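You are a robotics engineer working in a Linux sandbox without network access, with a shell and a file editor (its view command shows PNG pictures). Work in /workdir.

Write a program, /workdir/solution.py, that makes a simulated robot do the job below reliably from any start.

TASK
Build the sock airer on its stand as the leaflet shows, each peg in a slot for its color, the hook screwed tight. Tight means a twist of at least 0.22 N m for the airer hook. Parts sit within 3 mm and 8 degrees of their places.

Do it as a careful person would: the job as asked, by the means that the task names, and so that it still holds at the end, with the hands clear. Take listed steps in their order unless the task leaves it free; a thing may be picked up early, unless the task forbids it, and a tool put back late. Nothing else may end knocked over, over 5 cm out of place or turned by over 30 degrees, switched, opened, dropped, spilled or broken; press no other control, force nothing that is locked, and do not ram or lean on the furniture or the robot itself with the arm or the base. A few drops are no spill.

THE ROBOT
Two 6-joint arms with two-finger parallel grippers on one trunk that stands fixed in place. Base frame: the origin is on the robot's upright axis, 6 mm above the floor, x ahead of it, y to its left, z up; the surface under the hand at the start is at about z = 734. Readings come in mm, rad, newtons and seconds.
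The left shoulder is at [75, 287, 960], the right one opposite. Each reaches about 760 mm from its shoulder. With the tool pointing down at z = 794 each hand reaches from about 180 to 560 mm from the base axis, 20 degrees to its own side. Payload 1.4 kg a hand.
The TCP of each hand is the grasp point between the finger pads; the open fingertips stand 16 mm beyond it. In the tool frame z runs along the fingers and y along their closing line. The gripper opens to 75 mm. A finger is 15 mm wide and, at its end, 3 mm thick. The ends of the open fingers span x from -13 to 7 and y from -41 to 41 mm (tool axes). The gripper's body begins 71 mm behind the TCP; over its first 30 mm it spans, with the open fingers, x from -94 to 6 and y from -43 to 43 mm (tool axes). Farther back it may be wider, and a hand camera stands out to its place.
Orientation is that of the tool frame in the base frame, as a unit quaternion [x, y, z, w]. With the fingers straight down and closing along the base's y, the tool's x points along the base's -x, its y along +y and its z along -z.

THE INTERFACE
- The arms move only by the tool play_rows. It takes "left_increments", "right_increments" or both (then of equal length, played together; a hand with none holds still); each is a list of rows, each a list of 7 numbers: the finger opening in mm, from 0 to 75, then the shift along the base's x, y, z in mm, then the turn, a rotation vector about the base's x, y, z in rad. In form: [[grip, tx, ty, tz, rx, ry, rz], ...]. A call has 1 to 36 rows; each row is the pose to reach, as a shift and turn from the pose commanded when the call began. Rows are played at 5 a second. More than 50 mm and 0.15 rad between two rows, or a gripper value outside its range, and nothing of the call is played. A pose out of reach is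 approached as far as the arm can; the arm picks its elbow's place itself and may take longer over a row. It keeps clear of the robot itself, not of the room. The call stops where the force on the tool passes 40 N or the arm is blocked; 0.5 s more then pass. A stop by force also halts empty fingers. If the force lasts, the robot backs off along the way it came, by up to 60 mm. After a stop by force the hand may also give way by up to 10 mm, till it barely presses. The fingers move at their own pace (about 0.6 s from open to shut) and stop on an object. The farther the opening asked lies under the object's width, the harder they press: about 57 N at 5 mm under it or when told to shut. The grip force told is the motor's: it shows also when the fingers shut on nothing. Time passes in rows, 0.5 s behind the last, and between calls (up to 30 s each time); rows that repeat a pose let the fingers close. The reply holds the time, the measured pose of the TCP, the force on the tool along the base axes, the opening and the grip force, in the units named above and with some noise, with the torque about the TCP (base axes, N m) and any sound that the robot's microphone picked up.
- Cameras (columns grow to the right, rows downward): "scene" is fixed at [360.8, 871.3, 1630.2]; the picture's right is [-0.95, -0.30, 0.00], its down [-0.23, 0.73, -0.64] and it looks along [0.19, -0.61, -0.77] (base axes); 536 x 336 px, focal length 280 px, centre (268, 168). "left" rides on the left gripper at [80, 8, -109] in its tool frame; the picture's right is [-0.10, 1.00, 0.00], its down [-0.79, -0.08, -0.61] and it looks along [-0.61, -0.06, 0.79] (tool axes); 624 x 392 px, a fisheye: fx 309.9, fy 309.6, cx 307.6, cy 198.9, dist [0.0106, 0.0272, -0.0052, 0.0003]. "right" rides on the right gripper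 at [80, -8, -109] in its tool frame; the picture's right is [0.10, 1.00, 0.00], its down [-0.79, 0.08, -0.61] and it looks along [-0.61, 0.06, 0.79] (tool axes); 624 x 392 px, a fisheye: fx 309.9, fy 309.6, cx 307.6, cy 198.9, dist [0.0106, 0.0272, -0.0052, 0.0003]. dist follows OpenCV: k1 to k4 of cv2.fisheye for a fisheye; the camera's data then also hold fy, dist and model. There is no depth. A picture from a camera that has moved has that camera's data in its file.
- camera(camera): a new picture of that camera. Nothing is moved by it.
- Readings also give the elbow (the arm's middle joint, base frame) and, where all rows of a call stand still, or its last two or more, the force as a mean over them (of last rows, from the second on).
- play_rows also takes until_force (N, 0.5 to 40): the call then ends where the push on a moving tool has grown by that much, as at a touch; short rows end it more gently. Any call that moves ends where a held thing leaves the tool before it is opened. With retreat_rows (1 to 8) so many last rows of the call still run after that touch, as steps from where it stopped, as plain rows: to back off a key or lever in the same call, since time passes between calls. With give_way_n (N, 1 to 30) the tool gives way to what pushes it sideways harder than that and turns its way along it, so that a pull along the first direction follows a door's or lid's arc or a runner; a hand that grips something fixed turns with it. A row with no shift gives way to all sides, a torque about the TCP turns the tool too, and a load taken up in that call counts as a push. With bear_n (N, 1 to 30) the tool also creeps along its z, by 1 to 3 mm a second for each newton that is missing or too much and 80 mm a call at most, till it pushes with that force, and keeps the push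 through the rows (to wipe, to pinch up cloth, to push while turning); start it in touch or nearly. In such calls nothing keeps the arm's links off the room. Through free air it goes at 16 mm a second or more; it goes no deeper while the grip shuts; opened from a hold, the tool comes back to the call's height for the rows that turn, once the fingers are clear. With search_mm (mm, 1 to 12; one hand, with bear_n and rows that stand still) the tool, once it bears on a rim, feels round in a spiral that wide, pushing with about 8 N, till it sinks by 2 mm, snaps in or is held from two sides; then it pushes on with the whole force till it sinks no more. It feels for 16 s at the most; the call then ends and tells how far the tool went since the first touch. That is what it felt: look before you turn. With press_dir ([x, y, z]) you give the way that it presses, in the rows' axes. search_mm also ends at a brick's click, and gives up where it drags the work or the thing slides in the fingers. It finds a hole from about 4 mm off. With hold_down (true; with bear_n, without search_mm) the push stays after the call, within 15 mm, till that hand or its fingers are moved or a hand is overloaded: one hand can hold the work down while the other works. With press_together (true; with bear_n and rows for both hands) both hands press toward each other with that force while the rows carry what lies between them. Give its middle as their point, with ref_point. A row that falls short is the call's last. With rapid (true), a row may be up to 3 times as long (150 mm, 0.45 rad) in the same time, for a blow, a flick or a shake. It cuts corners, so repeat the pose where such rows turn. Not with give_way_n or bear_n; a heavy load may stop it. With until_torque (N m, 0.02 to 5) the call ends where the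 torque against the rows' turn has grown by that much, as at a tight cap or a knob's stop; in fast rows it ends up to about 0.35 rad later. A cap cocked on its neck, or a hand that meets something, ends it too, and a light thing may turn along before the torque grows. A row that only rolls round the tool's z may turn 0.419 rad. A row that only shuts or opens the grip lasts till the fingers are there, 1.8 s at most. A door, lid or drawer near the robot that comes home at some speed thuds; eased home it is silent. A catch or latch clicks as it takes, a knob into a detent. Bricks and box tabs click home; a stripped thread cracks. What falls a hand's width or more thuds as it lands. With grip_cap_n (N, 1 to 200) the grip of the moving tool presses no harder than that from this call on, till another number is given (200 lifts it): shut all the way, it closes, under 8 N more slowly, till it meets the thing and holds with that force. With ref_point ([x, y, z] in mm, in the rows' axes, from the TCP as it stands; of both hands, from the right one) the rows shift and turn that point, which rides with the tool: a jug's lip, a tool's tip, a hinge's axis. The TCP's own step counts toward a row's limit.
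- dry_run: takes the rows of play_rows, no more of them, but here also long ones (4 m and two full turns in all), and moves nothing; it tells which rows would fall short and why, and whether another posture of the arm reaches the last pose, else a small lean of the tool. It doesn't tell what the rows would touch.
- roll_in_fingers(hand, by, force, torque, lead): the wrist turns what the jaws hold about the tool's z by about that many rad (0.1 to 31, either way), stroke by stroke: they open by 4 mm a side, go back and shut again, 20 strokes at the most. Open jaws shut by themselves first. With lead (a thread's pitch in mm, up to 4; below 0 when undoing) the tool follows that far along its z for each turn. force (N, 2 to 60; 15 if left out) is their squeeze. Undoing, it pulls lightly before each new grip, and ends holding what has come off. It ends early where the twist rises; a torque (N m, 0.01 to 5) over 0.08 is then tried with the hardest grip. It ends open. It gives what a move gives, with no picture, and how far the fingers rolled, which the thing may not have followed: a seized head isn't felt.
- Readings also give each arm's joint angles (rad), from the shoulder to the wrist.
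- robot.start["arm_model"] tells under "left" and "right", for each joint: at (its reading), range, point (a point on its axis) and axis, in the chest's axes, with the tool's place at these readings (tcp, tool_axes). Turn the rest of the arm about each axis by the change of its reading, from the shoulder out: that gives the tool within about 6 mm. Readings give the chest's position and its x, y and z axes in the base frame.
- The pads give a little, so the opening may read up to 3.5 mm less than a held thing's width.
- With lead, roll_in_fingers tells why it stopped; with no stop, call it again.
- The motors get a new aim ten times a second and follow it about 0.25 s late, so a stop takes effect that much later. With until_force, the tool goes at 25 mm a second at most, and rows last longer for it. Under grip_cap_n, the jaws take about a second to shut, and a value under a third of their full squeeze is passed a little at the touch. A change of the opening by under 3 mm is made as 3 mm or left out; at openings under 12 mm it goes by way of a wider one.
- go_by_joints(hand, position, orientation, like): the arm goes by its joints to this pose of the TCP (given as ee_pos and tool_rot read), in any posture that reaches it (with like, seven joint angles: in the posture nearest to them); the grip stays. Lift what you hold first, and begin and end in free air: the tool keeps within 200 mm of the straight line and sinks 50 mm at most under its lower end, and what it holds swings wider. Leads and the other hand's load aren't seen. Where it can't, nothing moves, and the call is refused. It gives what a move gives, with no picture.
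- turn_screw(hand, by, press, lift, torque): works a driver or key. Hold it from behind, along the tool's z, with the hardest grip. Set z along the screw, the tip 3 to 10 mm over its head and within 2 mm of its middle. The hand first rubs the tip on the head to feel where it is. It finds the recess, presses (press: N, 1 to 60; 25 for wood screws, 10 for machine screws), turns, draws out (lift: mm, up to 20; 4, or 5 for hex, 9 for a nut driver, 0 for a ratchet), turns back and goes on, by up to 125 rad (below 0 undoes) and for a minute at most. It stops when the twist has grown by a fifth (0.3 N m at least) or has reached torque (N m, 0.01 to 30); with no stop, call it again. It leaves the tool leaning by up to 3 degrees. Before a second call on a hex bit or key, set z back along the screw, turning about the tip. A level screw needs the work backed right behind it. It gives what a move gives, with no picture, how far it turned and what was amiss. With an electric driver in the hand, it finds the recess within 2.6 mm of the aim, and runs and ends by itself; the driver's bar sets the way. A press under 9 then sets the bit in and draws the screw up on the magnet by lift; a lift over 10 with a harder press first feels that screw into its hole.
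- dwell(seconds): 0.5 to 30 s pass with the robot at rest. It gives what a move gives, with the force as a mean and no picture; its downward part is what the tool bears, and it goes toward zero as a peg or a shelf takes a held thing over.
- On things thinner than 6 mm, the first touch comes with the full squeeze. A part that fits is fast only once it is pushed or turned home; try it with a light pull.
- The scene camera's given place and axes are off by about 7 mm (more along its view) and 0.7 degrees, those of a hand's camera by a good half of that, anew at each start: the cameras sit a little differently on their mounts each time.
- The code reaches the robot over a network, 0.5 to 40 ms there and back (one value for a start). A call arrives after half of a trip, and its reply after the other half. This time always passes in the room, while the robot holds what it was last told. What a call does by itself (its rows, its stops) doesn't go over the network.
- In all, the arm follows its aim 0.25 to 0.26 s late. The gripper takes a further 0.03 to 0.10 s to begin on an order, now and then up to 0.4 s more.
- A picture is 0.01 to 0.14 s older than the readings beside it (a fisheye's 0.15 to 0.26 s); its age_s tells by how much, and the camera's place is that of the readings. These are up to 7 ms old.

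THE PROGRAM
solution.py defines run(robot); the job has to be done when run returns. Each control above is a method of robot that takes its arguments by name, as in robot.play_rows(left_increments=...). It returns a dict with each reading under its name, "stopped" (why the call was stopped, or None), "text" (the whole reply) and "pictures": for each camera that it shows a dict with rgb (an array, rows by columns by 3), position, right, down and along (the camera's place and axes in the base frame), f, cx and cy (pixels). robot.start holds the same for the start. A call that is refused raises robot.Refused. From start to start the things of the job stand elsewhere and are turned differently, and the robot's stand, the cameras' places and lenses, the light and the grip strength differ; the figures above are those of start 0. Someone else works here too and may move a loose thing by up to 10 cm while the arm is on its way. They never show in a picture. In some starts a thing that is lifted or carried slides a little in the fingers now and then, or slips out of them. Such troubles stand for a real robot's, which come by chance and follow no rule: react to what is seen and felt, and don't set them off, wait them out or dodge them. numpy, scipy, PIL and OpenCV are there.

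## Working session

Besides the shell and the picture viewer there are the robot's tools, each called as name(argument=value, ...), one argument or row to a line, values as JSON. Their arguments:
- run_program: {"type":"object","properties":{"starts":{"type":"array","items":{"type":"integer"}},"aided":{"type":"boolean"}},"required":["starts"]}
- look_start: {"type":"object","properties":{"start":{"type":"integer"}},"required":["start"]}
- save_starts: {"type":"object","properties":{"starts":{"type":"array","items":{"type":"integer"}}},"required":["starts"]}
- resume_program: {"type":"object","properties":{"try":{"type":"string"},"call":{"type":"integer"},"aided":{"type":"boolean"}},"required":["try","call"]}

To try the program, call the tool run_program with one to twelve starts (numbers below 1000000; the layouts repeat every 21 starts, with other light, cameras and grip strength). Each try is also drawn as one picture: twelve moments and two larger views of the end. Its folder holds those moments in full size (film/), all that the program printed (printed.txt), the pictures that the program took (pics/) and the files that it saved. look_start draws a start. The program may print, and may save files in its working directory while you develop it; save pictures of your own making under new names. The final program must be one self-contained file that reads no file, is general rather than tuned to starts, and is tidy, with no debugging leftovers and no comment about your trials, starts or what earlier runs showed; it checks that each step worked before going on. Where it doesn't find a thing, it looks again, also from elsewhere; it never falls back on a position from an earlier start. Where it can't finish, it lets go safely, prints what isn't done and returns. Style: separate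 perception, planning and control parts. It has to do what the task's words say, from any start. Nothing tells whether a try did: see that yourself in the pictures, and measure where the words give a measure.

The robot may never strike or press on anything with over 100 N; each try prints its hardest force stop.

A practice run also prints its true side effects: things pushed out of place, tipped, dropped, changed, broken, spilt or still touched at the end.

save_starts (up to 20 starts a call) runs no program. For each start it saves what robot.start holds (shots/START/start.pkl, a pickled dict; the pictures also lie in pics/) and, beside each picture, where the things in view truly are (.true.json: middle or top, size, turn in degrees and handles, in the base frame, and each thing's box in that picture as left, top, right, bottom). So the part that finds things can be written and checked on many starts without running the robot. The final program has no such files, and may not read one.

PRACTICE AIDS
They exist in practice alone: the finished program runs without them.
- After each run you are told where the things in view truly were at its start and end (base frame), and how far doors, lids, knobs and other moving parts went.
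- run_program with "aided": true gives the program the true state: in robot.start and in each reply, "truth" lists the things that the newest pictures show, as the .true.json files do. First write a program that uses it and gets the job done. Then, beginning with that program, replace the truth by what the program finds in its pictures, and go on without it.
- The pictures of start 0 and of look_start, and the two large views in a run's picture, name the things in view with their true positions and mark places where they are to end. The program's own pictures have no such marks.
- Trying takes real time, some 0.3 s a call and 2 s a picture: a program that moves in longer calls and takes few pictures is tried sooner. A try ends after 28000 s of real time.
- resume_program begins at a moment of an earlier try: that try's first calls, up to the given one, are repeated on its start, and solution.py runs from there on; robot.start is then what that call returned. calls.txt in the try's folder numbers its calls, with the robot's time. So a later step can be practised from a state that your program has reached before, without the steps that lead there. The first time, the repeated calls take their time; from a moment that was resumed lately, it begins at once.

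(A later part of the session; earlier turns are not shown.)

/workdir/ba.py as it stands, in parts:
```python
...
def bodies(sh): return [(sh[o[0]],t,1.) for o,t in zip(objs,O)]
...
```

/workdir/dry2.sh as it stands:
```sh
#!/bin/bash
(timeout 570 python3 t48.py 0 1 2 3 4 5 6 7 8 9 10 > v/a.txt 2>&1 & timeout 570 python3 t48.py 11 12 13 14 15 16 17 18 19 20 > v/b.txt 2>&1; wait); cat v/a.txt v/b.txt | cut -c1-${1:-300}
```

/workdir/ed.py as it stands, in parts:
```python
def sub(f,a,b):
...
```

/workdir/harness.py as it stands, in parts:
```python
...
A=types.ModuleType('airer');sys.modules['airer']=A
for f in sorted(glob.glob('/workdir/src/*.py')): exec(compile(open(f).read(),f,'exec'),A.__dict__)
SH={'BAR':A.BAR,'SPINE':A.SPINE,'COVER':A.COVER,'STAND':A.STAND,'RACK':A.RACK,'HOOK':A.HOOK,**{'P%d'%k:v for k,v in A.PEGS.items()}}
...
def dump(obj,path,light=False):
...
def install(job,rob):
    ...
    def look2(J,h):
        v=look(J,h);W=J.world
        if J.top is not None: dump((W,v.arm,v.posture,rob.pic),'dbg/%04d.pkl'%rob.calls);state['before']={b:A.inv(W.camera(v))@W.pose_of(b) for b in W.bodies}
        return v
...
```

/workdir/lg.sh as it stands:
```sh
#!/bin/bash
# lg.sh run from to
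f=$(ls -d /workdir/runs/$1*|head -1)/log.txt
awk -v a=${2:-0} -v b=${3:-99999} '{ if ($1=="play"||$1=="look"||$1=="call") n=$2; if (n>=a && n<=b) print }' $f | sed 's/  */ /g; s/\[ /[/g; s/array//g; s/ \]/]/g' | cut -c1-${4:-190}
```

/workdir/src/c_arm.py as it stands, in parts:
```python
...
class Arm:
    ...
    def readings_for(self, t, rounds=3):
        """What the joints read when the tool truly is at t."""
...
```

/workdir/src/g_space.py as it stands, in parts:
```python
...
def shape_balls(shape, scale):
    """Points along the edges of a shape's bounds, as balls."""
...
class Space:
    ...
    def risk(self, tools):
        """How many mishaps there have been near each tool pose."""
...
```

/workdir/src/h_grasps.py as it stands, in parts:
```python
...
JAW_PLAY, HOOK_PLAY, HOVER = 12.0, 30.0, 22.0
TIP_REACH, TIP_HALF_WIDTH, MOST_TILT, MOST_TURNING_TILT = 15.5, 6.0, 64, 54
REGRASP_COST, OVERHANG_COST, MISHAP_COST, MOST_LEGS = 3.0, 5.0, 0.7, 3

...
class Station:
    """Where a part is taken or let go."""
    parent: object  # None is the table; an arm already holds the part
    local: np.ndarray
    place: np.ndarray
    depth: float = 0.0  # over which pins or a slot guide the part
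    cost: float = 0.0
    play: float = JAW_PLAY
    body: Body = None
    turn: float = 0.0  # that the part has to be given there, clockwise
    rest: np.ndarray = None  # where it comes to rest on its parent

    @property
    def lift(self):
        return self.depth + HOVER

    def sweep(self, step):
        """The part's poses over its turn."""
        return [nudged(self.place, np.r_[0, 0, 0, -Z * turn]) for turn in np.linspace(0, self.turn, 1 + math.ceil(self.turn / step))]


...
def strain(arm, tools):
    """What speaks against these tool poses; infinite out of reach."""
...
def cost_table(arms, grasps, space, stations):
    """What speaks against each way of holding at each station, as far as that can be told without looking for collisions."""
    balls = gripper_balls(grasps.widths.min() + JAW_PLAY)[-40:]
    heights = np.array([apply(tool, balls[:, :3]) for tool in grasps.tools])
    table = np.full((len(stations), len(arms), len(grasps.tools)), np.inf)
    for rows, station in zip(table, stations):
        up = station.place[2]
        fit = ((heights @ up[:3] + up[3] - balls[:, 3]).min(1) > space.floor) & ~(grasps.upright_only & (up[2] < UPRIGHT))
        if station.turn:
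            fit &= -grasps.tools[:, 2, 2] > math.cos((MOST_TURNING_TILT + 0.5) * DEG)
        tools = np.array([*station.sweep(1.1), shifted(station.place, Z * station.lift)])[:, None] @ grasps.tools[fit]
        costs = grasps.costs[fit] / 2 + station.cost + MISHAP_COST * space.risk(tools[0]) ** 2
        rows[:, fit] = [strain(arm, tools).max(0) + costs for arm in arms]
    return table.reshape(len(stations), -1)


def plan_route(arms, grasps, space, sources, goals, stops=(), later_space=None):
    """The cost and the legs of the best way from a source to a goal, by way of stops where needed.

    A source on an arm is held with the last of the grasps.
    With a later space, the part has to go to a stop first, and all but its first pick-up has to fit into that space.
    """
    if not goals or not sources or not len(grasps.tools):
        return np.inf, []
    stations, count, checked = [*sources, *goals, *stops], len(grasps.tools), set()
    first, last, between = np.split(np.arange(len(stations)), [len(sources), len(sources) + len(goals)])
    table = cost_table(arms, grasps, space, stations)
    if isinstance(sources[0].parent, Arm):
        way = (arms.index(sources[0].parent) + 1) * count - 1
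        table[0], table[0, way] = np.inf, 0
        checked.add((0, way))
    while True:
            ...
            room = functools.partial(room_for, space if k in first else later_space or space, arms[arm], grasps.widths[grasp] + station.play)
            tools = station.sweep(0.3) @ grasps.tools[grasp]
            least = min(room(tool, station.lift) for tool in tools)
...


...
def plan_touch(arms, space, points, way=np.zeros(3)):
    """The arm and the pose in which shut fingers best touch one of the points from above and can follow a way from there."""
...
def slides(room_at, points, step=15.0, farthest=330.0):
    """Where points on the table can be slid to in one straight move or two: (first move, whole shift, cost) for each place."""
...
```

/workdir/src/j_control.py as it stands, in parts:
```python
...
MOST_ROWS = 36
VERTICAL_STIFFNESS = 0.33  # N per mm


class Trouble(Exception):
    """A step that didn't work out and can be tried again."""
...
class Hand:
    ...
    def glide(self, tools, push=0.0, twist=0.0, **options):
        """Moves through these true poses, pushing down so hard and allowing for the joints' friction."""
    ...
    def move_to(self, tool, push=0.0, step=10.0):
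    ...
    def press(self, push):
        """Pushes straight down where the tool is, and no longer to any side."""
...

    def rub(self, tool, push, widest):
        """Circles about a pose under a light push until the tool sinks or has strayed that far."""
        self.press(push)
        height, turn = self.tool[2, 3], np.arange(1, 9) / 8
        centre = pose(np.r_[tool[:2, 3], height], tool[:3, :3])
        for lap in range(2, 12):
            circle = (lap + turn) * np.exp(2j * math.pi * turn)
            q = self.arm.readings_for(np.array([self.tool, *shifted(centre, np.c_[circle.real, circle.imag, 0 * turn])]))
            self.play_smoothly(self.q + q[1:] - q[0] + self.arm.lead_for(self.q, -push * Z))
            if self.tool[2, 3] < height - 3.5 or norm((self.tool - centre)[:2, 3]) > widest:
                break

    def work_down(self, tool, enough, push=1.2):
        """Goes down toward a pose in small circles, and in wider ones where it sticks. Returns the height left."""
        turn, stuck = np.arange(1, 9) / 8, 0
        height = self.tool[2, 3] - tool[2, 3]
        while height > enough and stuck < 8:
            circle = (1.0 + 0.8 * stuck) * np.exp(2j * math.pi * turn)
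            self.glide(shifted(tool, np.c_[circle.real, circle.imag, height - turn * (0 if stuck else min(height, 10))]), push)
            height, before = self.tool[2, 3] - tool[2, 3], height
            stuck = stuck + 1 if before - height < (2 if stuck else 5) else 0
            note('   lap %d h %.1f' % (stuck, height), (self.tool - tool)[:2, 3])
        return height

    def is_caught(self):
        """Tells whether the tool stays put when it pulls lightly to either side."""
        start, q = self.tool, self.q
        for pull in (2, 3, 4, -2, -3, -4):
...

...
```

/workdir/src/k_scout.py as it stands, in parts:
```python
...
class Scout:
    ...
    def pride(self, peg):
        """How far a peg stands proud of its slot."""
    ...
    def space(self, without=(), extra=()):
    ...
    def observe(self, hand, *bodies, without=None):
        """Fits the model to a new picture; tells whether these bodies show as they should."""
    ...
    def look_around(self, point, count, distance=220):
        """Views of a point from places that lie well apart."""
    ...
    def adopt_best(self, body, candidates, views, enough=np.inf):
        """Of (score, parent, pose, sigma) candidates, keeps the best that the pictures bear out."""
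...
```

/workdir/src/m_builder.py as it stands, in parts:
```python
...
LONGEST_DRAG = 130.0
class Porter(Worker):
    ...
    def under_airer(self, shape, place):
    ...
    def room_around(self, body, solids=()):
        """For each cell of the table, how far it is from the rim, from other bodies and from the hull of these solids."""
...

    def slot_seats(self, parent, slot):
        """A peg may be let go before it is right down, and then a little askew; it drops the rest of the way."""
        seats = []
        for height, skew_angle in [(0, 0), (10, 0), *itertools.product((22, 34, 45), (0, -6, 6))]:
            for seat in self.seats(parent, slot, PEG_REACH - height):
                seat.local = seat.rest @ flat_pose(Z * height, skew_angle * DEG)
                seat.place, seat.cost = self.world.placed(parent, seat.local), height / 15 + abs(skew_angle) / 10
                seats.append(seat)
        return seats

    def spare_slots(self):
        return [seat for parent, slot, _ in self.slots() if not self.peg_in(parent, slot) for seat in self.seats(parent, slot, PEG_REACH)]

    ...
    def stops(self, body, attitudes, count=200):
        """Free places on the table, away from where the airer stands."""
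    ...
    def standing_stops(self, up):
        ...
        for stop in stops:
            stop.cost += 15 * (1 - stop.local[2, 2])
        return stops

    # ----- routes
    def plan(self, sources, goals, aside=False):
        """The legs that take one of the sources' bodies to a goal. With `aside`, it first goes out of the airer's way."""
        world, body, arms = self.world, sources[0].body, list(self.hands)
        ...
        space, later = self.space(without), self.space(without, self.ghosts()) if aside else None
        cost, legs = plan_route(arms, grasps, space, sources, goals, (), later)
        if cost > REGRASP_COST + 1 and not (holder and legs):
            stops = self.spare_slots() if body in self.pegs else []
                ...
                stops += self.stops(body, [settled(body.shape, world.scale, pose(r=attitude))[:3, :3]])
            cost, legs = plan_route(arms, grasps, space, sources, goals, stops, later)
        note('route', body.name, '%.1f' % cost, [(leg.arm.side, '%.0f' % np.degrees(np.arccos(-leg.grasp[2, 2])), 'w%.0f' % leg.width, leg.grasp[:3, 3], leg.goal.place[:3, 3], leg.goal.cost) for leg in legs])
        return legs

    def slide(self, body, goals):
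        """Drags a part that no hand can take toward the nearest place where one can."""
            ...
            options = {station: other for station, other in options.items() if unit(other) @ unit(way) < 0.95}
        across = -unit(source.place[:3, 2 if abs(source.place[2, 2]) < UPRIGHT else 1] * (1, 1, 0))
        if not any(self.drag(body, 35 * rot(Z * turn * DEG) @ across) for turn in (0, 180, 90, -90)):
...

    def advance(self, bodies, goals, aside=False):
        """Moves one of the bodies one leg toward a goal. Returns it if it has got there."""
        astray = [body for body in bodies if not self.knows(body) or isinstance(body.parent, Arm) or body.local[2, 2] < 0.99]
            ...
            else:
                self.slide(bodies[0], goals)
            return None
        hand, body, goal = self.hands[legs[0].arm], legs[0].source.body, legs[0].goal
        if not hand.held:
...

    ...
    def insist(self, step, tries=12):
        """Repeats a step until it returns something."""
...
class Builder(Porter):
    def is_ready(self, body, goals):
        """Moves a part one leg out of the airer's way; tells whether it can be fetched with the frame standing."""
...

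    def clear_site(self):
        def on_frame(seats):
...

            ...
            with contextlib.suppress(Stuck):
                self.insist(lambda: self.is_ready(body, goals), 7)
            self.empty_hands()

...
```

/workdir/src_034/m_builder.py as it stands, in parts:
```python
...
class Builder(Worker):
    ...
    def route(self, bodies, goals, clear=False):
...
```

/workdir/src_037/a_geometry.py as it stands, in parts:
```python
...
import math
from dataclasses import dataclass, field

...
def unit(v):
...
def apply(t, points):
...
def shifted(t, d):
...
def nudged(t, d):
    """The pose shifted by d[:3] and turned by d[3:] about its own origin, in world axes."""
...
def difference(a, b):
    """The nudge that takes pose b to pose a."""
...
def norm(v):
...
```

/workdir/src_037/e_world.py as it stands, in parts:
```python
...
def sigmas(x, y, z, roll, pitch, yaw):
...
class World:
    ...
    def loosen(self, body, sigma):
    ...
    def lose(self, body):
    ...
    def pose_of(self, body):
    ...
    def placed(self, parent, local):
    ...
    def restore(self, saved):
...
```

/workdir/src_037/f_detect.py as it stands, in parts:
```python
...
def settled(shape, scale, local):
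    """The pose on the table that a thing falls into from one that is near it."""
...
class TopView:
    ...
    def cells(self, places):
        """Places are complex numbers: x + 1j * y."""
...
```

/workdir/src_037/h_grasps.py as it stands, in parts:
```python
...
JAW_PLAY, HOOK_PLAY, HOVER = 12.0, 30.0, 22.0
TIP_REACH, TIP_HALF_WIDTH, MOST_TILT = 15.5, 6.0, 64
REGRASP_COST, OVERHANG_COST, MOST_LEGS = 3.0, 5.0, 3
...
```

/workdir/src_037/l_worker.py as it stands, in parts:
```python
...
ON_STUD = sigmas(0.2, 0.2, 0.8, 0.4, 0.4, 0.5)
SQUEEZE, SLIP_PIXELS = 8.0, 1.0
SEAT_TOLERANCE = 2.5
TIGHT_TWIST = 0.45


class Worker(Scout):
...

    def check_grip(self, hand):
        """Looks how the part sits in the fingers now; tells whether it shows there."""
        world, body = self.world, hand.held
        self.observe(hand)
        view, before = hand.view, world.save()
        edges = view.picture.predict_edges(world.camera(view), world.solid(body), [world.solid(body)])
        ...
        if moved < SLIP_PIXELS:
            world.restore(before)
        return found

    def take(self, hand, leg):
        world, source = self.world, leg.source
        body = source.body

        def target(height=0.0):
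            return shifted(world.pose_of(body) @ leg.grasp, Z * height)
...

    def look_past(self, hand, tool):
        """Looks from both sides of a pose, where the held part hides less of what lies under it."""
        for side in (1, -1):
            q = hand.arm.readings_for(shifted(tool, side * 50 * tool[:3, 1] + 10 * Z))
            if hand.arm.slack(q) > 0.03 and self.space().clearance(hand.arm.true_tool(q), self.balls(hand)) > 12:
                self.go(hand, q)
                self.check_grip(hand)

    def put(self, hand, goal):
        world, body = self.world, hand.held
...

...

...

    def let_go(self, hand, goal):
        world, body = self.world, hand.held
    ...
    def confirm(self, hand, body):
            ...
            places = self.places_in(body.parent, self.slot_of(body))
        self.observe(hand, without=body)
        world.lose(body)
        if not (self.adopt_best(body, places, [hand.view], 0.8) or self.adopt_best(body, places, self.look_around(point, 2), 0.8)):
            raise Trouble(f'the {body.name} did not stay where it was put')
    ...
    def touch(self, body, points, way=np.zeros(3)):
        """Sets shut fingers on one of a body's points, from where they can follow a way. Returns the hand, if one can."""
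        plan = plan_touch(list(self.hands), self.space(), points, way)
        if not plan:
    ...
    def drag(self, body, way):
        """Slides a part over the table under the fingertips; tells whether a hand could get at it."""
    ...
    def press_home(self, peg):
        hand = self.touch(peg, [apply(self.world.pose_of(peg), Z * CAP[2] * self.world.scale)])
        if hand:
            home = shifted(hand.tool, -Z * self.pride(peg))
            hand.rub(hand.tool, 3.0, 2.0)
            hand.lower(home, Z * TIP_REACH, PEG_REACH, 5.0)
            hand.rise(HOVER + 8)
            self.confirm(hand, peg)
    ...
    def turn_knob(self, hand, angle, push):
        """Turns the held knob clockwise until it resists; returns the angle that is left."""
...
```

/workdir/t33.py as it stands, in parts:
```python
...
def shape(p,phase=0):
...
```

run_program(
  starts=[1,2],
  aided=true,
)

```text
start 1: the program ran to its end; ended at 444 s after 366 calls; force stops 0; side effects: none; picture: runs/040_start1/film.png
truly, at the start (base frame, mm): airer spine middle [566.0, 324.0, 755.0], turned -1.0 degrees; cross bar middle [481.0, 219.0, 737.0], turned 11.0 degrees; cross bar middle [559.0, 590.0, 737.0], turned -30.0 degrees; cross bar middle [596.0, 436.0, 737.0], turned 168.0 degrees; cover strip middle [585.0, -79.0, 736.0], turned 89.0 degrees; red hanging peg middle [451.0, -277.0, 774.0], turned -96.0 degrees; red hanging peg middle [359.0, -213.0, 774.0], turned -96.0 degrees; yellow hanging peg middle [316.0, -155.0, 774.0], turned -96.0 degrees; yellow hanging peg middle [304.0, -260.0, 774.0], turned -96.0 degrees; yellow hanging peg middle [347.0, -319.0, 774.0], turned -96.0 degrees; yellow hanging peg middle [414.0, -166.0, 774.0],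 turned -96.0 degrees; yellow hanging peg middle [402.0, -271.0, 774.0], turned -96.0 degrees; yellow hanging peg middle [445.0, -330.0, 774.0], turned -96.0 degrees; blue hanging peg middle [310.0, -207.0, 774.0], turned -96.0 degrees; blue hanging peg middle [298.0, -313.0, 774.0], turned -96.0 degrees; blue hanging peg middle [365.0, -160.0, 774.0], turned -96.0 degrees
truly, at the end (base frame, mm): airer spine middle [497.0, 72.0, 829.0], turned -97.0 degrees; cross bar middle [481.0, 219.0, 737.0], turned 11.0 degrees; cross bar middle [559.0, 590.0, 737.0], turned -30.0 degrees; cross bar middle [596.0, 436.0, 737.0], turned 168.0 degrees; cover strip middle [585.0, -79.0, 736.0], turned 89.0 degrees; yellow hanging peg middle [513.0, 216.0, 802.0], turned -96.0 degrees; yellow hanging peg middle [414.0, -166.0, 774.0], turned -96.0 degrees; blue hanging peg middle [480.0, -73.0, 807.0], turned -97.0 degrees; blue hanging peg middle [365.0, -160.0, 774.0], turned -96.0 degrees; airer hook middle [378.0, -1.0, 742.0], turned 147.0 degrees; sock airer leaflet middle [799.0, -30.0, 864.0], turned -111.0 degrees
0 l spine tilt 30 w15 push 1.2 entry 56/3 0:52 -1:47 1:46 1:44 2:42 4:39 4:37 5:33 4:29 4:24 4:18 3:12 5:10 5:4 5:2 5:0 7:-2 rest -0 UP -1:2 -1:3 -2:5 -2:7 -1:11 -2:14 -3:14 -4:15 -4:16 -5:22 -5:26 seen 13.0 true 13.4
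1 r spine tilt 18 w15 push 1.2 entry 56/6 0:54 1:52 -1:44 0:39 3:39 3:35 4:34 5:31 5:30 5:24 5:18 5:12 5:7 5:2 5:-5 rest -4 UP 0:0 -1:0 -2:2 -2:5 -2:7 -1:12 -3:12 -4:13 -3:17 -5:18 -4:22 -5:25 -6:26 seen 13.9 true 14.4
trouble the peg is not where it was 13.395402402567537
3 r spine tilt 47 w15 push 0.6 entry 56/6 0:53 1:50 1:49 1:44 3:42 2:40 2:39 3:37 4:32 5:28 5:24 5:20 5:17 5:14 5:11 5:7 5:6 5:-0 rest 2 UP seen 7.3 true 6.4
4 l spine tilt 32 w21 push 2.0 entry 56/6 -0:53 1:52 1:49 2:46 2:44 3:39 4:38 4:33 4:27 4:22 4:16 4:11 4:5 4:1 5:-3 rest -2 UP -0:-1 -2:-1 -1:2 -3:3 -3:6 -2:11 -3:14 -4:15 -5:15 -6:18 -6:19 -6:20 -8:21 -9:22 seen 1.3 true 5.4
5 r spine tilt 43 w15 push 2.0 entry 53/4 -0:50 0:48 0:44 1:44 2:44 4:40 4:38 4:38 5:36 6:31 5:25 5:18 8:16 7:15 8:14 11:13 11:8 12:4 10:-6 rest -4 UP 0:-3 -0:-2 -1:-0 -2:5 -2:6 -2:11 -2:13 -3:15 -4:17 -5:20 -5:23 -6:23 -6:27 seen 12.7 true 9.4
wall 432

start 2: the program ran to its end; ended at 392 s after 308 calls; force stops 0; side effects: none; picture: runs/040_start2/film.png
truly, at the start (base frame, mm): airer spine middle [392.0, 339.0, 757.0], turned -15.0 degrees; cross bar middle [425.0, 442.0, 741.0], turned 0.0 degrees; cross bar middle [531.0, 505.0, 741.0], turned -174.0 degrees; cross bar middle [502.0, 675.0, 741.0], turned 33.0 degrees; cover strip middle [736.0, -73.0, 740.0], turned 8.0 degrees; red hanging peg middle [444.0, -194.0, 776.0], turned -87.0 degrees; red hanging peg middle [346.0, -148.0, 776.0], turned -87.0 degrees; yellow hanging peg middle [295.0, -98.0, 776.0], turned -87.0 degrees; yellow hanging peg middle [301.0, -202.0, 776.0], turned -87.0 degrees; yellow hanging peg middle [351.0, -251.0, 776.0], turned -87.0 degrees; yellow hanging peg middle [391.0, -94.0, 776.0],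 turned -87.0 degrees; yellow hanging peg middle [396.0, -197.0, 776.0], turned -87.0 degrees; yellow hanging peg middle [447.0, -246.0, 776.0], turned -87.0 degrees; blue hanging peg middle [298.0, -150.0, 776.0], turned -87.0 degrees; blue hanging peg middle [303.0, -253.0, 776.0], turned -87.0 degrees; blue hanging peg middle [343.0, -96.0, 776.0], turned -87.0 degrees
truly, at the end (base frame, mm): airer spine middle [434.0, 156.0, 829.0], turned -87.0 degrees; cross bar middle [425.0, 442.0, 741.0], turned 0.0 degrees; cross bar middle [531.0, 505.0, 741.0], turned -174.0 degrees; cross bar middle [502.0, 675.0, 741.0], turned 33.0 degrees; cover strip middle [736.0, -73.0, 740.0], turned 8.0 degrees; red hanging peg middle [444.0, -194.0, 776.0], turned -87.0 degrees; red hanging peg middle [346.0, -148.0, 776.0], turned -87.0 degrees; yellow hanging peg middle [295.0, -98.0, 776.0], turned -87.0 degrees; yellow hanging peg middle [440.0, 21.0, 841.0], turned -90.0 degrees; yellow hanging peg middle [351.0, -251.0, 776.0], turned -87.0 degrees; yellow hanging peg middle [391.0, -94.0, 776.0], turned -87.0 degrees; yellow hanging peg middle [396.0, -197.0, 776.0], turned -87.0 degrees; yellow hanging peg middle [447.0, -246.0, 776.0], turned -87.0 degrees; blue hanging peg middle [298.0, -150.0, 776.0], turned -87.0 degrees; blue hanging peg middle [303.0, -253.0, 776.0], turned -87.0 degrees; blue hanging peg middle [380.0, 247.0, 741.0], turned 143.0 degrees
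0 l spine tilt 31 w14 push 1.2 entry 54/10 0:50 -1:46 0:45 1:42 2:42 4:41 4:38 4:33 3:28 4:25 5:19 4:16 4:12 5:7 5:6 5:1 6:-3 rest -2 UP -0:0 -1:1 -1:1 -2:4 -1:9 -2:12 -3:12 -4:13 -4:15 -5:17 -5:22 -6:26 seen 15.7 true 15.5
1 l spine tilt 15 w14 push 1.2 entry 54/4 0:51 1:50 1:47 2:45 2:44 2:40 2:36 3:34 3:31 3:29 3:26 4:24 3:19 4:14 4:11 3:5 4:2 5:0 6:-3 rest -3 UP 0:-0 -1:-0 -1:1 -2:3 -2:6 -2:10 -3:11 -3:14 -4:15 -3:21 -4:25 -4:28 seen 19.6 true 19.5
2 l spine tilt 28 w14 push 0.6 entry 55/12 2:56 2:54 3:51 4:51 5:51 7:51 9:51 10:51 12:51 13:51 15:50 rest 52 UP seen 34.4 true 42.5
3 l spine tilt 40 w14 push 0.6 entry 54/9 -0:52 2:47 3:46 4:46 5:45 7:44 8:44 10:44 11:44 13:43 15:42 rest 45 UP trouble the peg did not stay where it was put -57.49747787726689
trouble the peg is not where it was 42.51128905838359
trouble the peg is not where it was -57.48787909409822
wall 369
```

```bash
cd /workdir && ./lg.sh 040_start2 215 310 130 | grep -vE "truth" | sed 's/ F \[[^]]*\]//; s/ tw [^ ]*//; s/ gap.*//; s/ [0-9.]*s tool//' | grep -vE "play" | cut -c1-100 | head -40
```

```text
 look 215 l 0.86 peg:19/0.89/14/0.86 d2.2
 look 218 l 0.89 peg:27/0.85/16/0.81 d1.6
 look 226 l 0.82 spine:62/0.29/32/0.19 d2.9
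 grip True 1.2 px [0.4 0.1 0.5 0.4 0.2 0.1]
 look 228 l 0.82 spine:50/0.18/23/0.04 d3.0
 grip True 0.6 px [-0. 0. -0.2 0.1 -0.4 0.1]
 look 230 l 0.83 
 grip True 4.4 px [0.2 0.1 -0.5 0.1 3.8 0.2]
 look 258 l 0.87 
seat [1.9 3. 34.4 -8.3 -7.4 0.]
route peg 1.5 [('left', '44', 'w15', ([11.7, 0. , 18.8]), ([424.9, 300.9, 824.4]), 0.0)]
 look 260 l 0.85 peg:16/0.88/6/1.00 d2.9
 look 264 l 0.71 peg:16/0.88/6/0.67 d1.9
 look 269 l 0.86 
 grip True 4.6 px [-2.4 0.1 5.5 -0. 2.4 -0.1]
 look 271 l 0.80 
 grip True 2.6 px [-0.2 0. 0.5 -0.1 2. -0.1]
 look 273 l 0.84 
 grip True 0.1 px [0.2 0. -0.1 -0.2 0.9 -0.]
 look 298 l 0.88 
 look 300 l 0.85 
 look 302 l 0.76 
route peg 0.9 [('right', '36', 'w21', ([0. , 9.4, 19.6]), ([439.2, 19.4, 825.9]), 0.0)]
 look 305 r BAD 0.78 peg:37/0.05/32/0.06 d0.6
route peg 1.6 [('left', '44', 'w15', ([11.7, 0. , 18.8]), ([424.4, 301.1, 824.5]), 0.0)]
 look 308 l BAD 0.74 cover:154/0.73/29/0.24 d1.5 peg:41/0.00/33/0.00 d0.8
wall 1799057622.591847
```

```bash
cd /workdir && python3 t51.py 130 040_start2:226o 040_start2:228o 040_start2:230o 040_start2:258o 040_start2:264o 040_start2:269o 040_start2:273o 040_start2:298o
```

```text
(no output)
```

View /workdir/v/m.png

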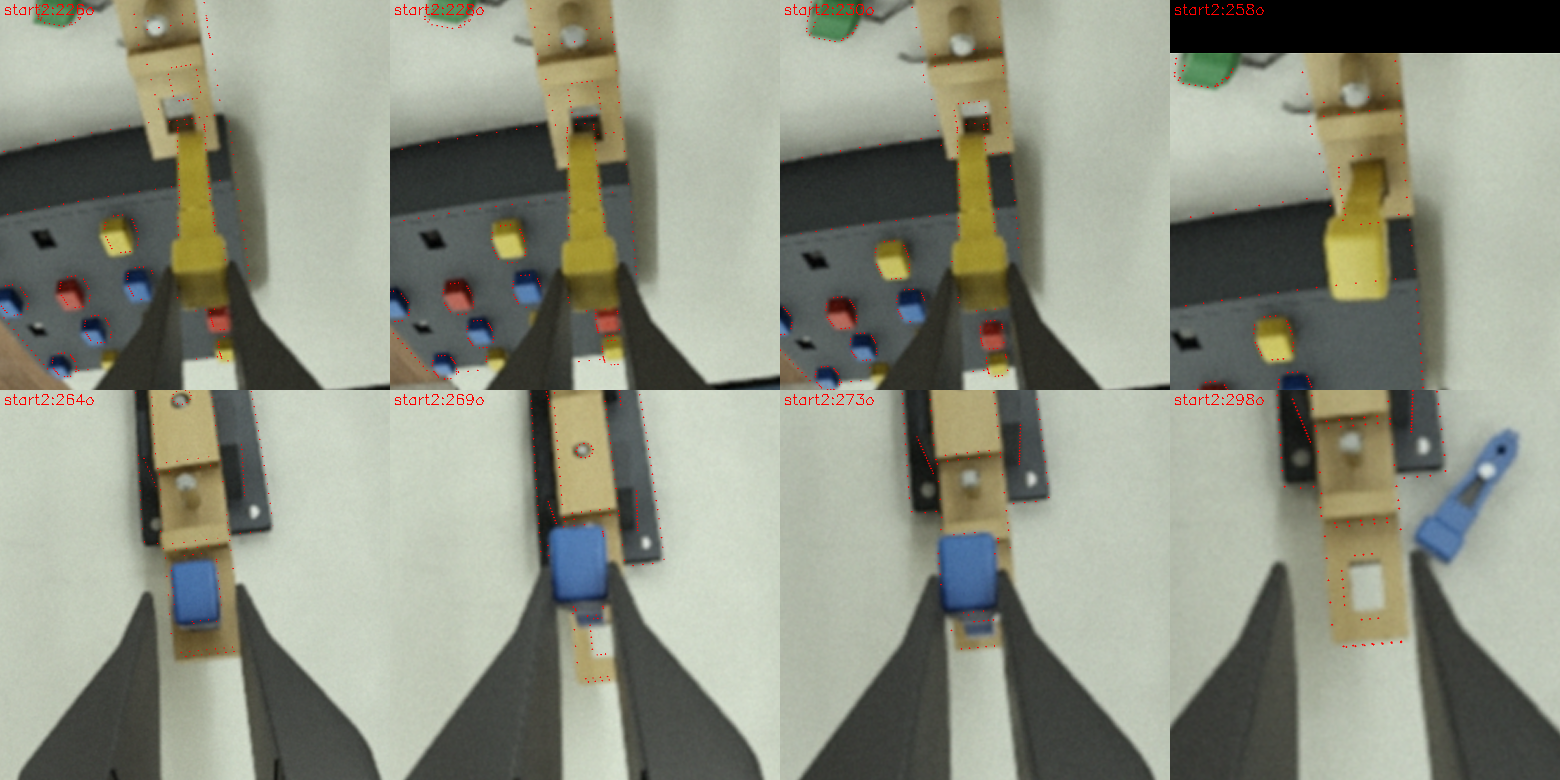

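```bash
cd /workdir && for d in runs/03[5-9]* runs/040*; do echo -n "$(basename $d): "; awk '/^route/{p=$2} /^blocked|^left/{ if (p!="peg" && p!="hook") printf "%s%s ", ($1=="left"? substr(p,1,2)"=":"b"), $2}' $d/log.txt; echo; done; grep -h "lap" runs/039_start13/log.txt | sed 's/  */ /g' | sed -n '1,8p;46,54p' | paste -sd'|'
```

```text
035_start1: 
036_start4: 
037_start4: sp=-0.4 cr=-0.1 b6.4 cr=-2.5 cr=-0.7 co=-2.9 
038_start1: cr=0.4 co=0.6 sp=-0.0 cr=-0.4 cr=-0.9 cr=-0.4 b19.9 co=0.4 
039_start1: sp=-1.2 
039_start13: sp=-0.7 
039_start2: sp=-0.5 
040_start1: sp=0.1 
040_start2: sp=-0.4 
 lap 1 h 52.1 [ 1.5 -0.9]| lap 2 h 52.8 [ 2.4 -0.9]| lap 3 h 52.7 [ 1.5 -0.7]| lap 4 h 52.7 [ 1. -0.6]| lap 5 h 53.1 [ 2. -0.6]| lap 6 h 52.9 [ 3. -0.4]| lap 7 h 52.1 [2.2 0.2]| lap 0 h 45.7 [ 2.2 -2.4]| lap 8 h 20.4 [ 0.3 -0.2]| lap 1 h 54.4 [-0.1 -0.5]| lap 2 h 56.8 [1.7 0.3]| lap 3 h 57.6 [0.8 1.7]| lap 4 h 57.6 [1.5 1. ]| lap 5 h 57.3 [1.9 1.2]| lap 6 h 57.7 [2.8 2. ]| lap 7 h 57.9 [2.7 1.3]| lap 8 h 59.1 [4.5 0.4]
```

```bash
cd /workdir && cat > /tmp/e2.py <<'EOF'
import sys,re; sys.path.insert(0,'/workdir')
from ed import sub
def cut(f,a,b,new):
    f='/workdir/src/'+f;s=open(f).read();i=s.index(a);j=s.index(b,i);open(f,'w').write(s[:i]+new+s[j:])
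cut('j_control.py','    def rub(','    def is_caught','''    def rub(self, tool, push, widest):
        """Circles about a pose under a light push until the tool sinks or has strayed that far."""
        self.press(push)
        height, turn = self.tool[2, 3] - tool[2, 3], np.arange(1, 9) / 8
        for lap in range(1, 9):
            circle = (lap + turn) * np.exp(2j * math.pi * turn)
            self.glide(shifted(tool, np.c_[circle.real, circle.imag, np.full(8, height)]), push)
            if self.tool[2, 3] - tool[2, 3] < height - 2.5 or norm((self.tool - tool)[:2, 3]) > widest:
                break

    def push_home(self, tool, loose):
        """Pushes down to a pose against a snug fit, and on until it goes no farther. Returns the height left.

        Above the height `loose` nothing should resist.
        """
        sliding = 0.0
        for _ in range(25):
            before = self.tool[2, 3] - tool[2, 3]
            self.move_to(shifted(tool, Z * (before - 9)), max(self.push, 1.0), 3.5)
            height = self.tool[2, 3] - tool[2, 3]
            if before - height > 3 and height > -4:
                sliding = self.push
            elif self.push > (max(HOME_PUSH, sliding + 4) if height < 1 else HARDEST_PUSH if height < loose else 7) or height < -12:
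                break
        return height

''')
sub('j',"VERTICAL_STIFFNESS = 0.33  # N per mm\n","VERTICAL_STIFFNESS = 0.33  # N per mm\nHOME_PUSH, HARDEST_PUSH = 9.0, 24.0\n")
cut('l_worker.py','    def put(','    def let_go','''    def over(self, hand, goal, height=0.0):
        """The tool's pose that holds its part so high over a goal."""
        return shifted(self.world.placed(goal.parent, goal.local), Z * height) @ inv(hand.held.local)

    def lower(self, hand, goal, push, enough=0.0):
        foot = apply(hand.held.local, Z * hand.held.shape.low[2] * self.world.scale)
        return hand.lower(self.over(hand, goal), foot, goal.depth, push, enough)

    def put(self, hand, goal):
        body = hand.held
        finish = self.lay_down if not goal.parent else self.start_thread if goal.turn else self.plug_in if body in self.pegs else self.set_on_pins
        for attempt in range(4):
            if goal.parent and (attempt or body.shape in (SPINE, COVER)):
                self.look_past(hand, goal)
            self.go(hand, hand.arm.readings_for(self.over(hand, goal, goal.lift)))
            self.check_grip(hand, goal.parent)
            hand.move_to(self.over(hand, goal, goal.depth + 10))
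            if goal.parent:
                self.check_grip(hand, goal.parent)
            if finish(hand, goal):
                return
            hand.press(0.0)
            hand.move_to(self.over(hand, goal, goal.lift), -1.0)
            self.shake_frame()
        raise Trouble(f'the {body.name} does not go into its place')

    def lay_down(self, hand, goal):
        left = self.lower(hand, goal, 3.0)
        hand.press(1.5)
        self.check_grip(hand)
        note('left %.1f' % left, 'off', difference(self.world.pose_of(hand.held), goal.place) / np.r_[1, 1, 1, DEG, DEG, DEG])
        return hand.tool[2, 3] < self.over(hand, goal, 5.0)[2, 3]

    def set_on_pins(self, hand, goal):
        left, before = self.lower(hand, goal, 6.0), np.inf
        while SEAT_TOLERANCE < left < before - 4:
            note('blocked %.1f' % left)
            self.check_grip(hand)
            hand.rub(self.over(hand, goal), 2.0, 5.0)
            hand.press(3.0)
            left, before = self.lower(hand, goal, 8.0), left
        hand.press(1.5)
        self.check_grip(hand)
        note('left %.1f' % left, 'off', difference(self.world.pose_of(hand.held), goal.place) / np.r_[1, 1, 1, DEG, DEG, DEG])
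        return hand.tool[2, 3] < self.over(hand, goal, SEAT_TOLERANCE)[2, 3]

    def plug_in(self, hand, goal):
        def enters():
            hand.move_to(self.over(hand, goal, goal.depth - LOOSE_LENGTH), 0.5, 4.0)
            note('entry %.1f' % (hand.tool - self.over(hand, goal, goal.depth))[2, 3], (hand.tool - self.over(hand, goal))[:2, 3])
            return hand.tool[2, 3] < self.over(hand, goal, goal.depth - 0.55 * LOOSE_LENGTH)[2, 3]

        self.lower(hand, goal, 2.5, goal.depth - 2)
        if not enters():
            hand.rub(self.over(hand, goal), 1.2, 3.5)
            if not enters():
                return False
        left = hand.push_home(self.over(hand, goal), goal.depth - LOOSE_LENGTH, goal.local is not goal.rest)
        note('left %.1f at %.1f N' % (left, hand.push))
        hand.press(1.0)
        return left < goal.depth - LOOSE_LENGTH

    def start_thread(self, hand, goal):
        note('onto stud %.1f' % self.lower(hand, goal, 3.0))
        hand.rub(self.over(hand, goal), 1.5, 2.0)
        note('rubbed', (hand.tool - self.over(hand, goal))[:3, 3])
        self.turn_knob(hand, goal.turn, 3.0)
        hand.press(1.5)
        note('turned', (self.world.pose_of(hand.held) - goal.place)[:3, 3])
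        return hand.is_caught()

''')
sub('j','''    def push_home(self, tool, loose):
        """Pushes down to a pose against a snug fit, and on until it goes no farther. Returns the height left.

        Above the height `loose` nothing should resist.
        """''','''    def push_home(self, tool, loose, no_farther=False):
        """Pushes down to a pose against a snug fit, and on until it stops. Returns the height left.

        Above the height `loose` nothing should resist.
        """''')
sub('j','''            if before - height > 3 and height > -4:
                sliding = self.push
            elif self.push > (max(HOME_PUSH, sliding + 4) if height < 1 else HARDEST_PUSH if height < loose else 7) or height < -12:
                break
''','''            sliding = self.push if before - height > 3 and height > -4 else sliding
            enough = max(HOME_PUSH, sliding + 4) if height < 1 else HARDEST_PUSH if height < loose else 7.0
            if self.push > enough or height < (3 if no_farther else -12):
                break
''')
sub('l','''    def look_past(self, hand, tool):
        """Looks from both sides of a pose, where the held part hides less of what lies under it."""
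''','''    def look_past(self, hand, goal):
        """Looks at a goal from both sides, where the held part hides less of it."""
        tool = self.over(hand, goal, goal.lift)
''')
sub('l','''                self.go(hand, q)
                self.check_grip(hand)''','''                self.go(hand, q)
                self.check_grip(hand, goal.parent)''')
sub('l','''    def check_grip(self, hand):
        """Looks how the part sits in the fingers now; tells whether it shows there."""
        world, body = self.world, hand.held
        self.observe(hand)
''','''    def check_grip(self, hand, toward=None):
        """Looks how the part sits in the fingers now, and at the body that it is to go on."""
        world, body = self.world, hand.held
        self.observe(hand, *filter(None, [toward]))
''')
sub('l','''            world.restore(before)
        return found
''','''            world.restore(before)

    def shake_frame(self):
        """Allows for the play in the frame after it has been touched."""
        for body in filter(self.knows, self.strips):
            if body.root is self.stand:
                self.world.loosen(body, FRAME_PLAY[body.shape])
''')
sub('l',"SEAT_TOLERANCE = 2.5\n","SEAT_TOLERANCE = 2.5\nLOOSE_LENGTH = 16.0  # of a peg, that goes into a slot before the fit gets snug\n")
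sub('l',"SQUEEZE, SLIP_PIXELS","FRAME_PLAY = {SPINE: sigmas(0.5, 0.5, 0.7, 1.2, 0.6, 0.5), BAR: sigmas(0.3, 0.3, 0.3, 0.3, 0.6, 1.0), COVER: sigmas(0.3, 0.3, 0.3, 0.3, 0.2, 0.4)}\nSQUEEZE, SLIP_PIXELS")
sub('l','''        self.observe(hand, without=body)
        world.lose(body)
        if not (self.adopt_best(body, places, [hand.view], 0.8) or self.adopt_best(body, places, self.look_around(point, 2), 0.8)):''','''        if body.root is self.stand:
            self.shake_frame()
        self.observe(hand, *filter(None, [body.parent]), without=body)
        world.lose(body)
        if not (self.adopt_best(body, places, [hand.view]) or self.adopt_best(body, places, self.look_around(point, 2))):''')
sub('l','''            home = shifted(hand.tool, -Z * self.pride(peg))
            hand.rub(hand.tool, 3.0, 2.0)
            hand.lower(home, Z * TIP_REACH, PEG_REACH, 5.0)
''','''            hand.push_home(shifted(hand.tool, -Z * self.pride(peg)), PEG_REACH)
            hand.press(0.0)
''')
sub('l',"hand = self.touch(peg, [apply(self.world.pose_of(peg), Z * CAP[2] * self.world.scale)])","hand = self.touch(peg, [apply(self.world.pose_of(peg), Z * CAP[2] * self.world.scale)], -Z * self.pride(peg))")
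sub('l',"plan = plan_touch(list(self.hands), self.space(), points, way)","plan = plan_touch(list(self.hands), self.space([body] if way[2] else []), points, way)")
cut('m_builder.py','    def slot_seats','    def spare_slots','''    def slot_seats(self, parent, slot):
        """A peg may be let go before it is right down; it stays there and can be pressed home."""
        seats = self.seats(parent, slot, PEG_REACH)
        for seat, height in itertools.product(seats[:], (8, 16, 25, 34)):
            local = shifted(seat.rest, Z * height)
            seats.append(Station(parent, local, self.world.placed(parent, local), seat.depth - height, 2 + height / 30, rest=seat.rest))
        return seats

''')
# standing stops are taken from where they settle
sub('h','''    rest: np.ndarray = None  # where it comes to rest on its parent
''','''    rest: np.ndarray = None  # where it comes to rest on its parent
    righted: np.ndarray = None  # where it stands after being let go leaning
''')
sub('h','''    def sweep(self, step):
        """The part's poses over its turn."""
        return [nudged(self.place, np.r_[0, 0, 0, -Z * turn]) for turn in np.linspace(0, self.turn, 1 + math.ceil(self.turn / step))]
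''','''    def tools(self, grasps, which, step):
        """The tool's poses for some of the grasps, over the part's turn."""
        turned = [nudged(self.place, np.r_[0, 0, 0, -Z * turn]) for turn in np.linspace(0, self.turn, 1 + math.ceil(self.turn / step))]
        tools = np.array(turned)[:, None] @ grasps.tools[which]
        return tools if self.righted is None else np.where(grasps.upright_only[which, None, None], self.righted @ grasps.tools[which], tools)
''')
sub('h','''        tools = np.array([*station.sweep(1.1), shifted(station.place, Z * station.lift)])[:, None] @ grasps.tools[fit]
        costs = grasps.costs[fit] / 2 + station.cost + MISHAP_COST * space.risk(tools[0]) ** 2
        rows[:, fit] = [strain(arm, tools).max(0) + costs for arm in arms]''','''        tools = station.tools(grasps, fit, 1.1)
        costs = grasps.costs[fit] / 2 + station.cost + MISHAP_COST * space.risk(tools[0]) ** 2
        costs += TILTED_TURN_COST * (1 + tools[0, :, 2, 2]) * (station.turn > 0)
        tools = np.r_[tools, shifted(tools[:1], Z * station.lift)]
        rows[:, fit] = [strain(arm, tools).max(0) + costs for arm in arms]''')
sub('h','''        if station.turn:
            fit &= -grasps.tools[:, 2, 2] > math.cos((MOST_TURNING_TILT + 0.5) * DEG)
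''','''        if station.turn:
            fit &= -grasps.tools[:, 2, 2] > math.cos(MOST_TILT * DEG)
''')
sub('h',"MOST_TILT, MOST_TURNING_TILT = 15.5, 6.0, 64, 54","MOST_TILT = 15.5, 6.0, 64")
sub('h',"MISHAP_COST, MOST_LEGS = 3.0, 5.0, 0.7, 3","MISHAP_COST, TILTED_TURN_COST, MOST_LEGS = 3.0, 5.0, 0.7, 7.0, 3")
sub('h',"tools = station.sweep(0.3) @ grasps.tools[grasp]","tools = station.tools(grasps, [grasp], 0.3)[:, 0]")
sub('m',"            stop.cost += 15 * (1 - stop.local[2, 2])\n","            stop.cost += 15 * (1 - stop.local[2, 2])\n            stop.righted = self.world.placed(None, settled(HOOK, self.world.scale, stop.local))\n")
sub('m','''With `aside`, it first goes out of the airer's way."""''','''With `aside`, the last leg has to wait until the frame stands."""''')
sub('m','''        cost, legs = plan_route(arms, grasps, space, sources, goals, (), later)
        if cost''','''        waiting = [replace(source, cost=source.cost + OVERHANG_COST * self.under_airer(body.shape, source.place))
                   for source in sources if not holder] if aside else sources
        cost, legs = plan_route(arms, grasps, later or space, waiting, goals)
        if cost''')
sub('m','''            cost, legs = plan_route(arms, grasps, space, sources, goals, stops, later)
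''','''            cost, legs = min((cost, legs), plan_route(arms, grasps, space, sources, goals, stops, later), key=lambda route: route[0])
''')
sub('a',"import dataclass, field","import dataclass, field, replace")
cut('m_builder.py','    def slide(','        across =','''    def slide(self, body, goals, aside):
        """Drags a part that no hand can take toward the nearest place where one can."""
        source, room = self.source(body), self.room_around(body)
        options = [replace(source, local=shifted(source.local, shift), place=shifted(source.place, shift), cost=cost,
                           slide=first * min(1, LONGEST_DRAG / norm(first)))
                   for first, shift, cost in slides(lambda points: room[self.top.cells(points[..., :2] @ (1, 1j))],
                                                    apply(source.place, shape_balls(body.shape, self.world.scale)[::2, :3]))]
        for _ in range(6):
            legs = options and self.plan(options, goals, aside)
            if not legs:
                break
            way = legs[0].source.slide
            note('slide', way)
            if self.drag(body, way):
                return
            options = [other for other in options if unit(other.slide) @ unit(way) < 0.95]
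''')
sub('h','''    righted: np.ndarray = None''','''    slide: np.ndarray = None  # the first move of dragging it there
    righted: np.ndarray = None''')
sub('m',"self.slide(bodies[0], goals)\n            return None\n","self.slide(bodies[0], goals, aside)\n            return None\n        if aside and len(legs) == 1:\n            return bodies[0]\n")
sub('m','Returns it if it has got there."""','Returns it if it has got there or, with `aside`, can wait where it is."""')
cut('m_builder.py','    def is_ready','    def clear_site','')
sub('m',"self.insist(lambda: self.is_ready(body, goals), 7)","self.insist(lambda: self.advance([body], goals, aside=True), 7)")
sub('harness.py',"dump((W,v.arm,v.posture,rob.pic),","dump((W,v.arm,v.posture,dict(rob.pic,truth=rob.truth)),")
EOF
python3 /tmp/e2.py && cat >> ed.py <<'EOF'
def cut(f,a,b,new):
    f='/workdir/src/'+[n for n in __import__('os').listdir('/workdir/src') if n.startswith(f+'_')][0] if len(f)==1 else f
    s=open(f).read();assert s.count(a)==1,(f,a,s.count(a));i=s.index(a);j=s.index(b,i) if b else len(s);open(f,'w').write(s[:i]+new+s[j:])
EOF
./dry2.sh 260
```

```text
0 14s lho4_ lho40_ rco24_ | lsp16_ rsp48 | lcr32 lcr32 lcr40 | rco48 | lho28T100 screw l36/138 |
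1 23s lho44_ lcr16_ rco48_ | lsp16 | lcr16 lcr16 lcr48 | rco40 | lho12T175 screw l12/191 |
2 25s rho12_ | lsp16 | lcr16 lcr16 lcr24 | rco48 | rho44T100 screw l12/191 |
3 33s lho12_ lho36_ DRAGcr(10,-33)l DRAGcr(10,-33)l DRAGcr(-21,-21)l lco32_ | lsp8 | lcr16 lcr0 lcr40 | lco24 | lho8T175 screw l12/191 |
4 22s lho4_ | lsp16 | lcr16 lcr16 lcr16 | rco40 | lho36_ lho4T175 screw l12/191 |
5 28s rho36_ DRAGco(-33,-125)r | lsp8 | lcr16 lcr16 lcr40 | rco48 | rho44T70 screw l12/191 |
6 10s lho36_ | lsp16 | lcr24 lcr32 lcr32 | rco48 | lho16T175 screw l12/191 |
7 17s lho52_ DRAGco(-25,14)r lco48_ | lsp0 | lcr16 lcr16 lcr16 | lco16 | lho4T175 screw l12/191 |
8 19s DRAGho(-53,53)l lho36_ lcr16_ | lsp16 | lcr24 lcr24 lcr40 | rco48 | lho12T175 screw l12/191 |
9 22s rho20_ rho16_ | lsp32 | lcr16 lcr16 lcr32 | rco40 | rho44T100 screw l12/191 |
10 21s lho36_ DRAGco(-45,0)r | lsp16 | lcr16 lcr16 lcr32 | rco48 | lho4T175 screw l12/191 |
11 33s DRAGho(-65,-112)l rho12_ rcr24_ | lsp16 | lcr24 rcr24 lcr32 | rco24 | rho44T135 screw l12/191 |
12 27s rho16_ rho36_ rco48_ | lsp0 | lcr16 lcr16 lcr16 | rco48 | rho44T70 screw l12/191 |
13 22s rho12_ rco32_ | lsp48 | lcr32 lcr24 lcr40 | rco48 | rho44T100 screw l48/126 |
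14 92s DRAGho(2,-34)r DRAGho(2,-34)r DRAGho(2,-34)r DRAGho(2,-34)r DRAGho(2,-34)r DRAGho(2,-34)r DRAGho(2,-34)r DRAGco(6,34)r DRAGco(6,34)r DRAGco(6,34)r DRAGco(6,34)r DRAGco(6,34)r DRAGco(6,34)r DRAGco(6,34)r DRAGho(-91,-91)r DRAGho(-84,-84)r DRAGco(6,34)r DR
15 40s rho16_ lcr16_ | lsp40 | lcr24 lcr24 lcr24 | rco24 | rho44T135 screw l12/191 |
16 39s DRAGho(31,115)NO DRAGho(14,3)l lho48_ DRAGco(-7,-28)r DRAGco(-14,3)r DRAGco(-31,-115)r rco16_ | lsp16_ rsp48 | lcr32 lcr40 lcr48 | rco48 | lho36T70 screw l48/120 |
17 42s lho16_ lho36_ | lsp8 | lcr16 lcr0 lcr32 | lco48 | lho4T175 screw l12/191 |
18 34s lho48_ rho16_ rcr48_ lco48_ | lsp16 | lcr16 lcr16 rcr48_ lcr16 | lco16 | lho12T175 screw l12/191 |
19 12s lho36_ lcr32_ | lsp32 | lcr16 lcr40 lcr32 | rco40 | lho28T100 screw l40/150 |
20 15s rho44_ lco48_ | lsp16 | lcr16 lcr16 lcr24 | rco24 | rho28T70 screw l12/191 |
```

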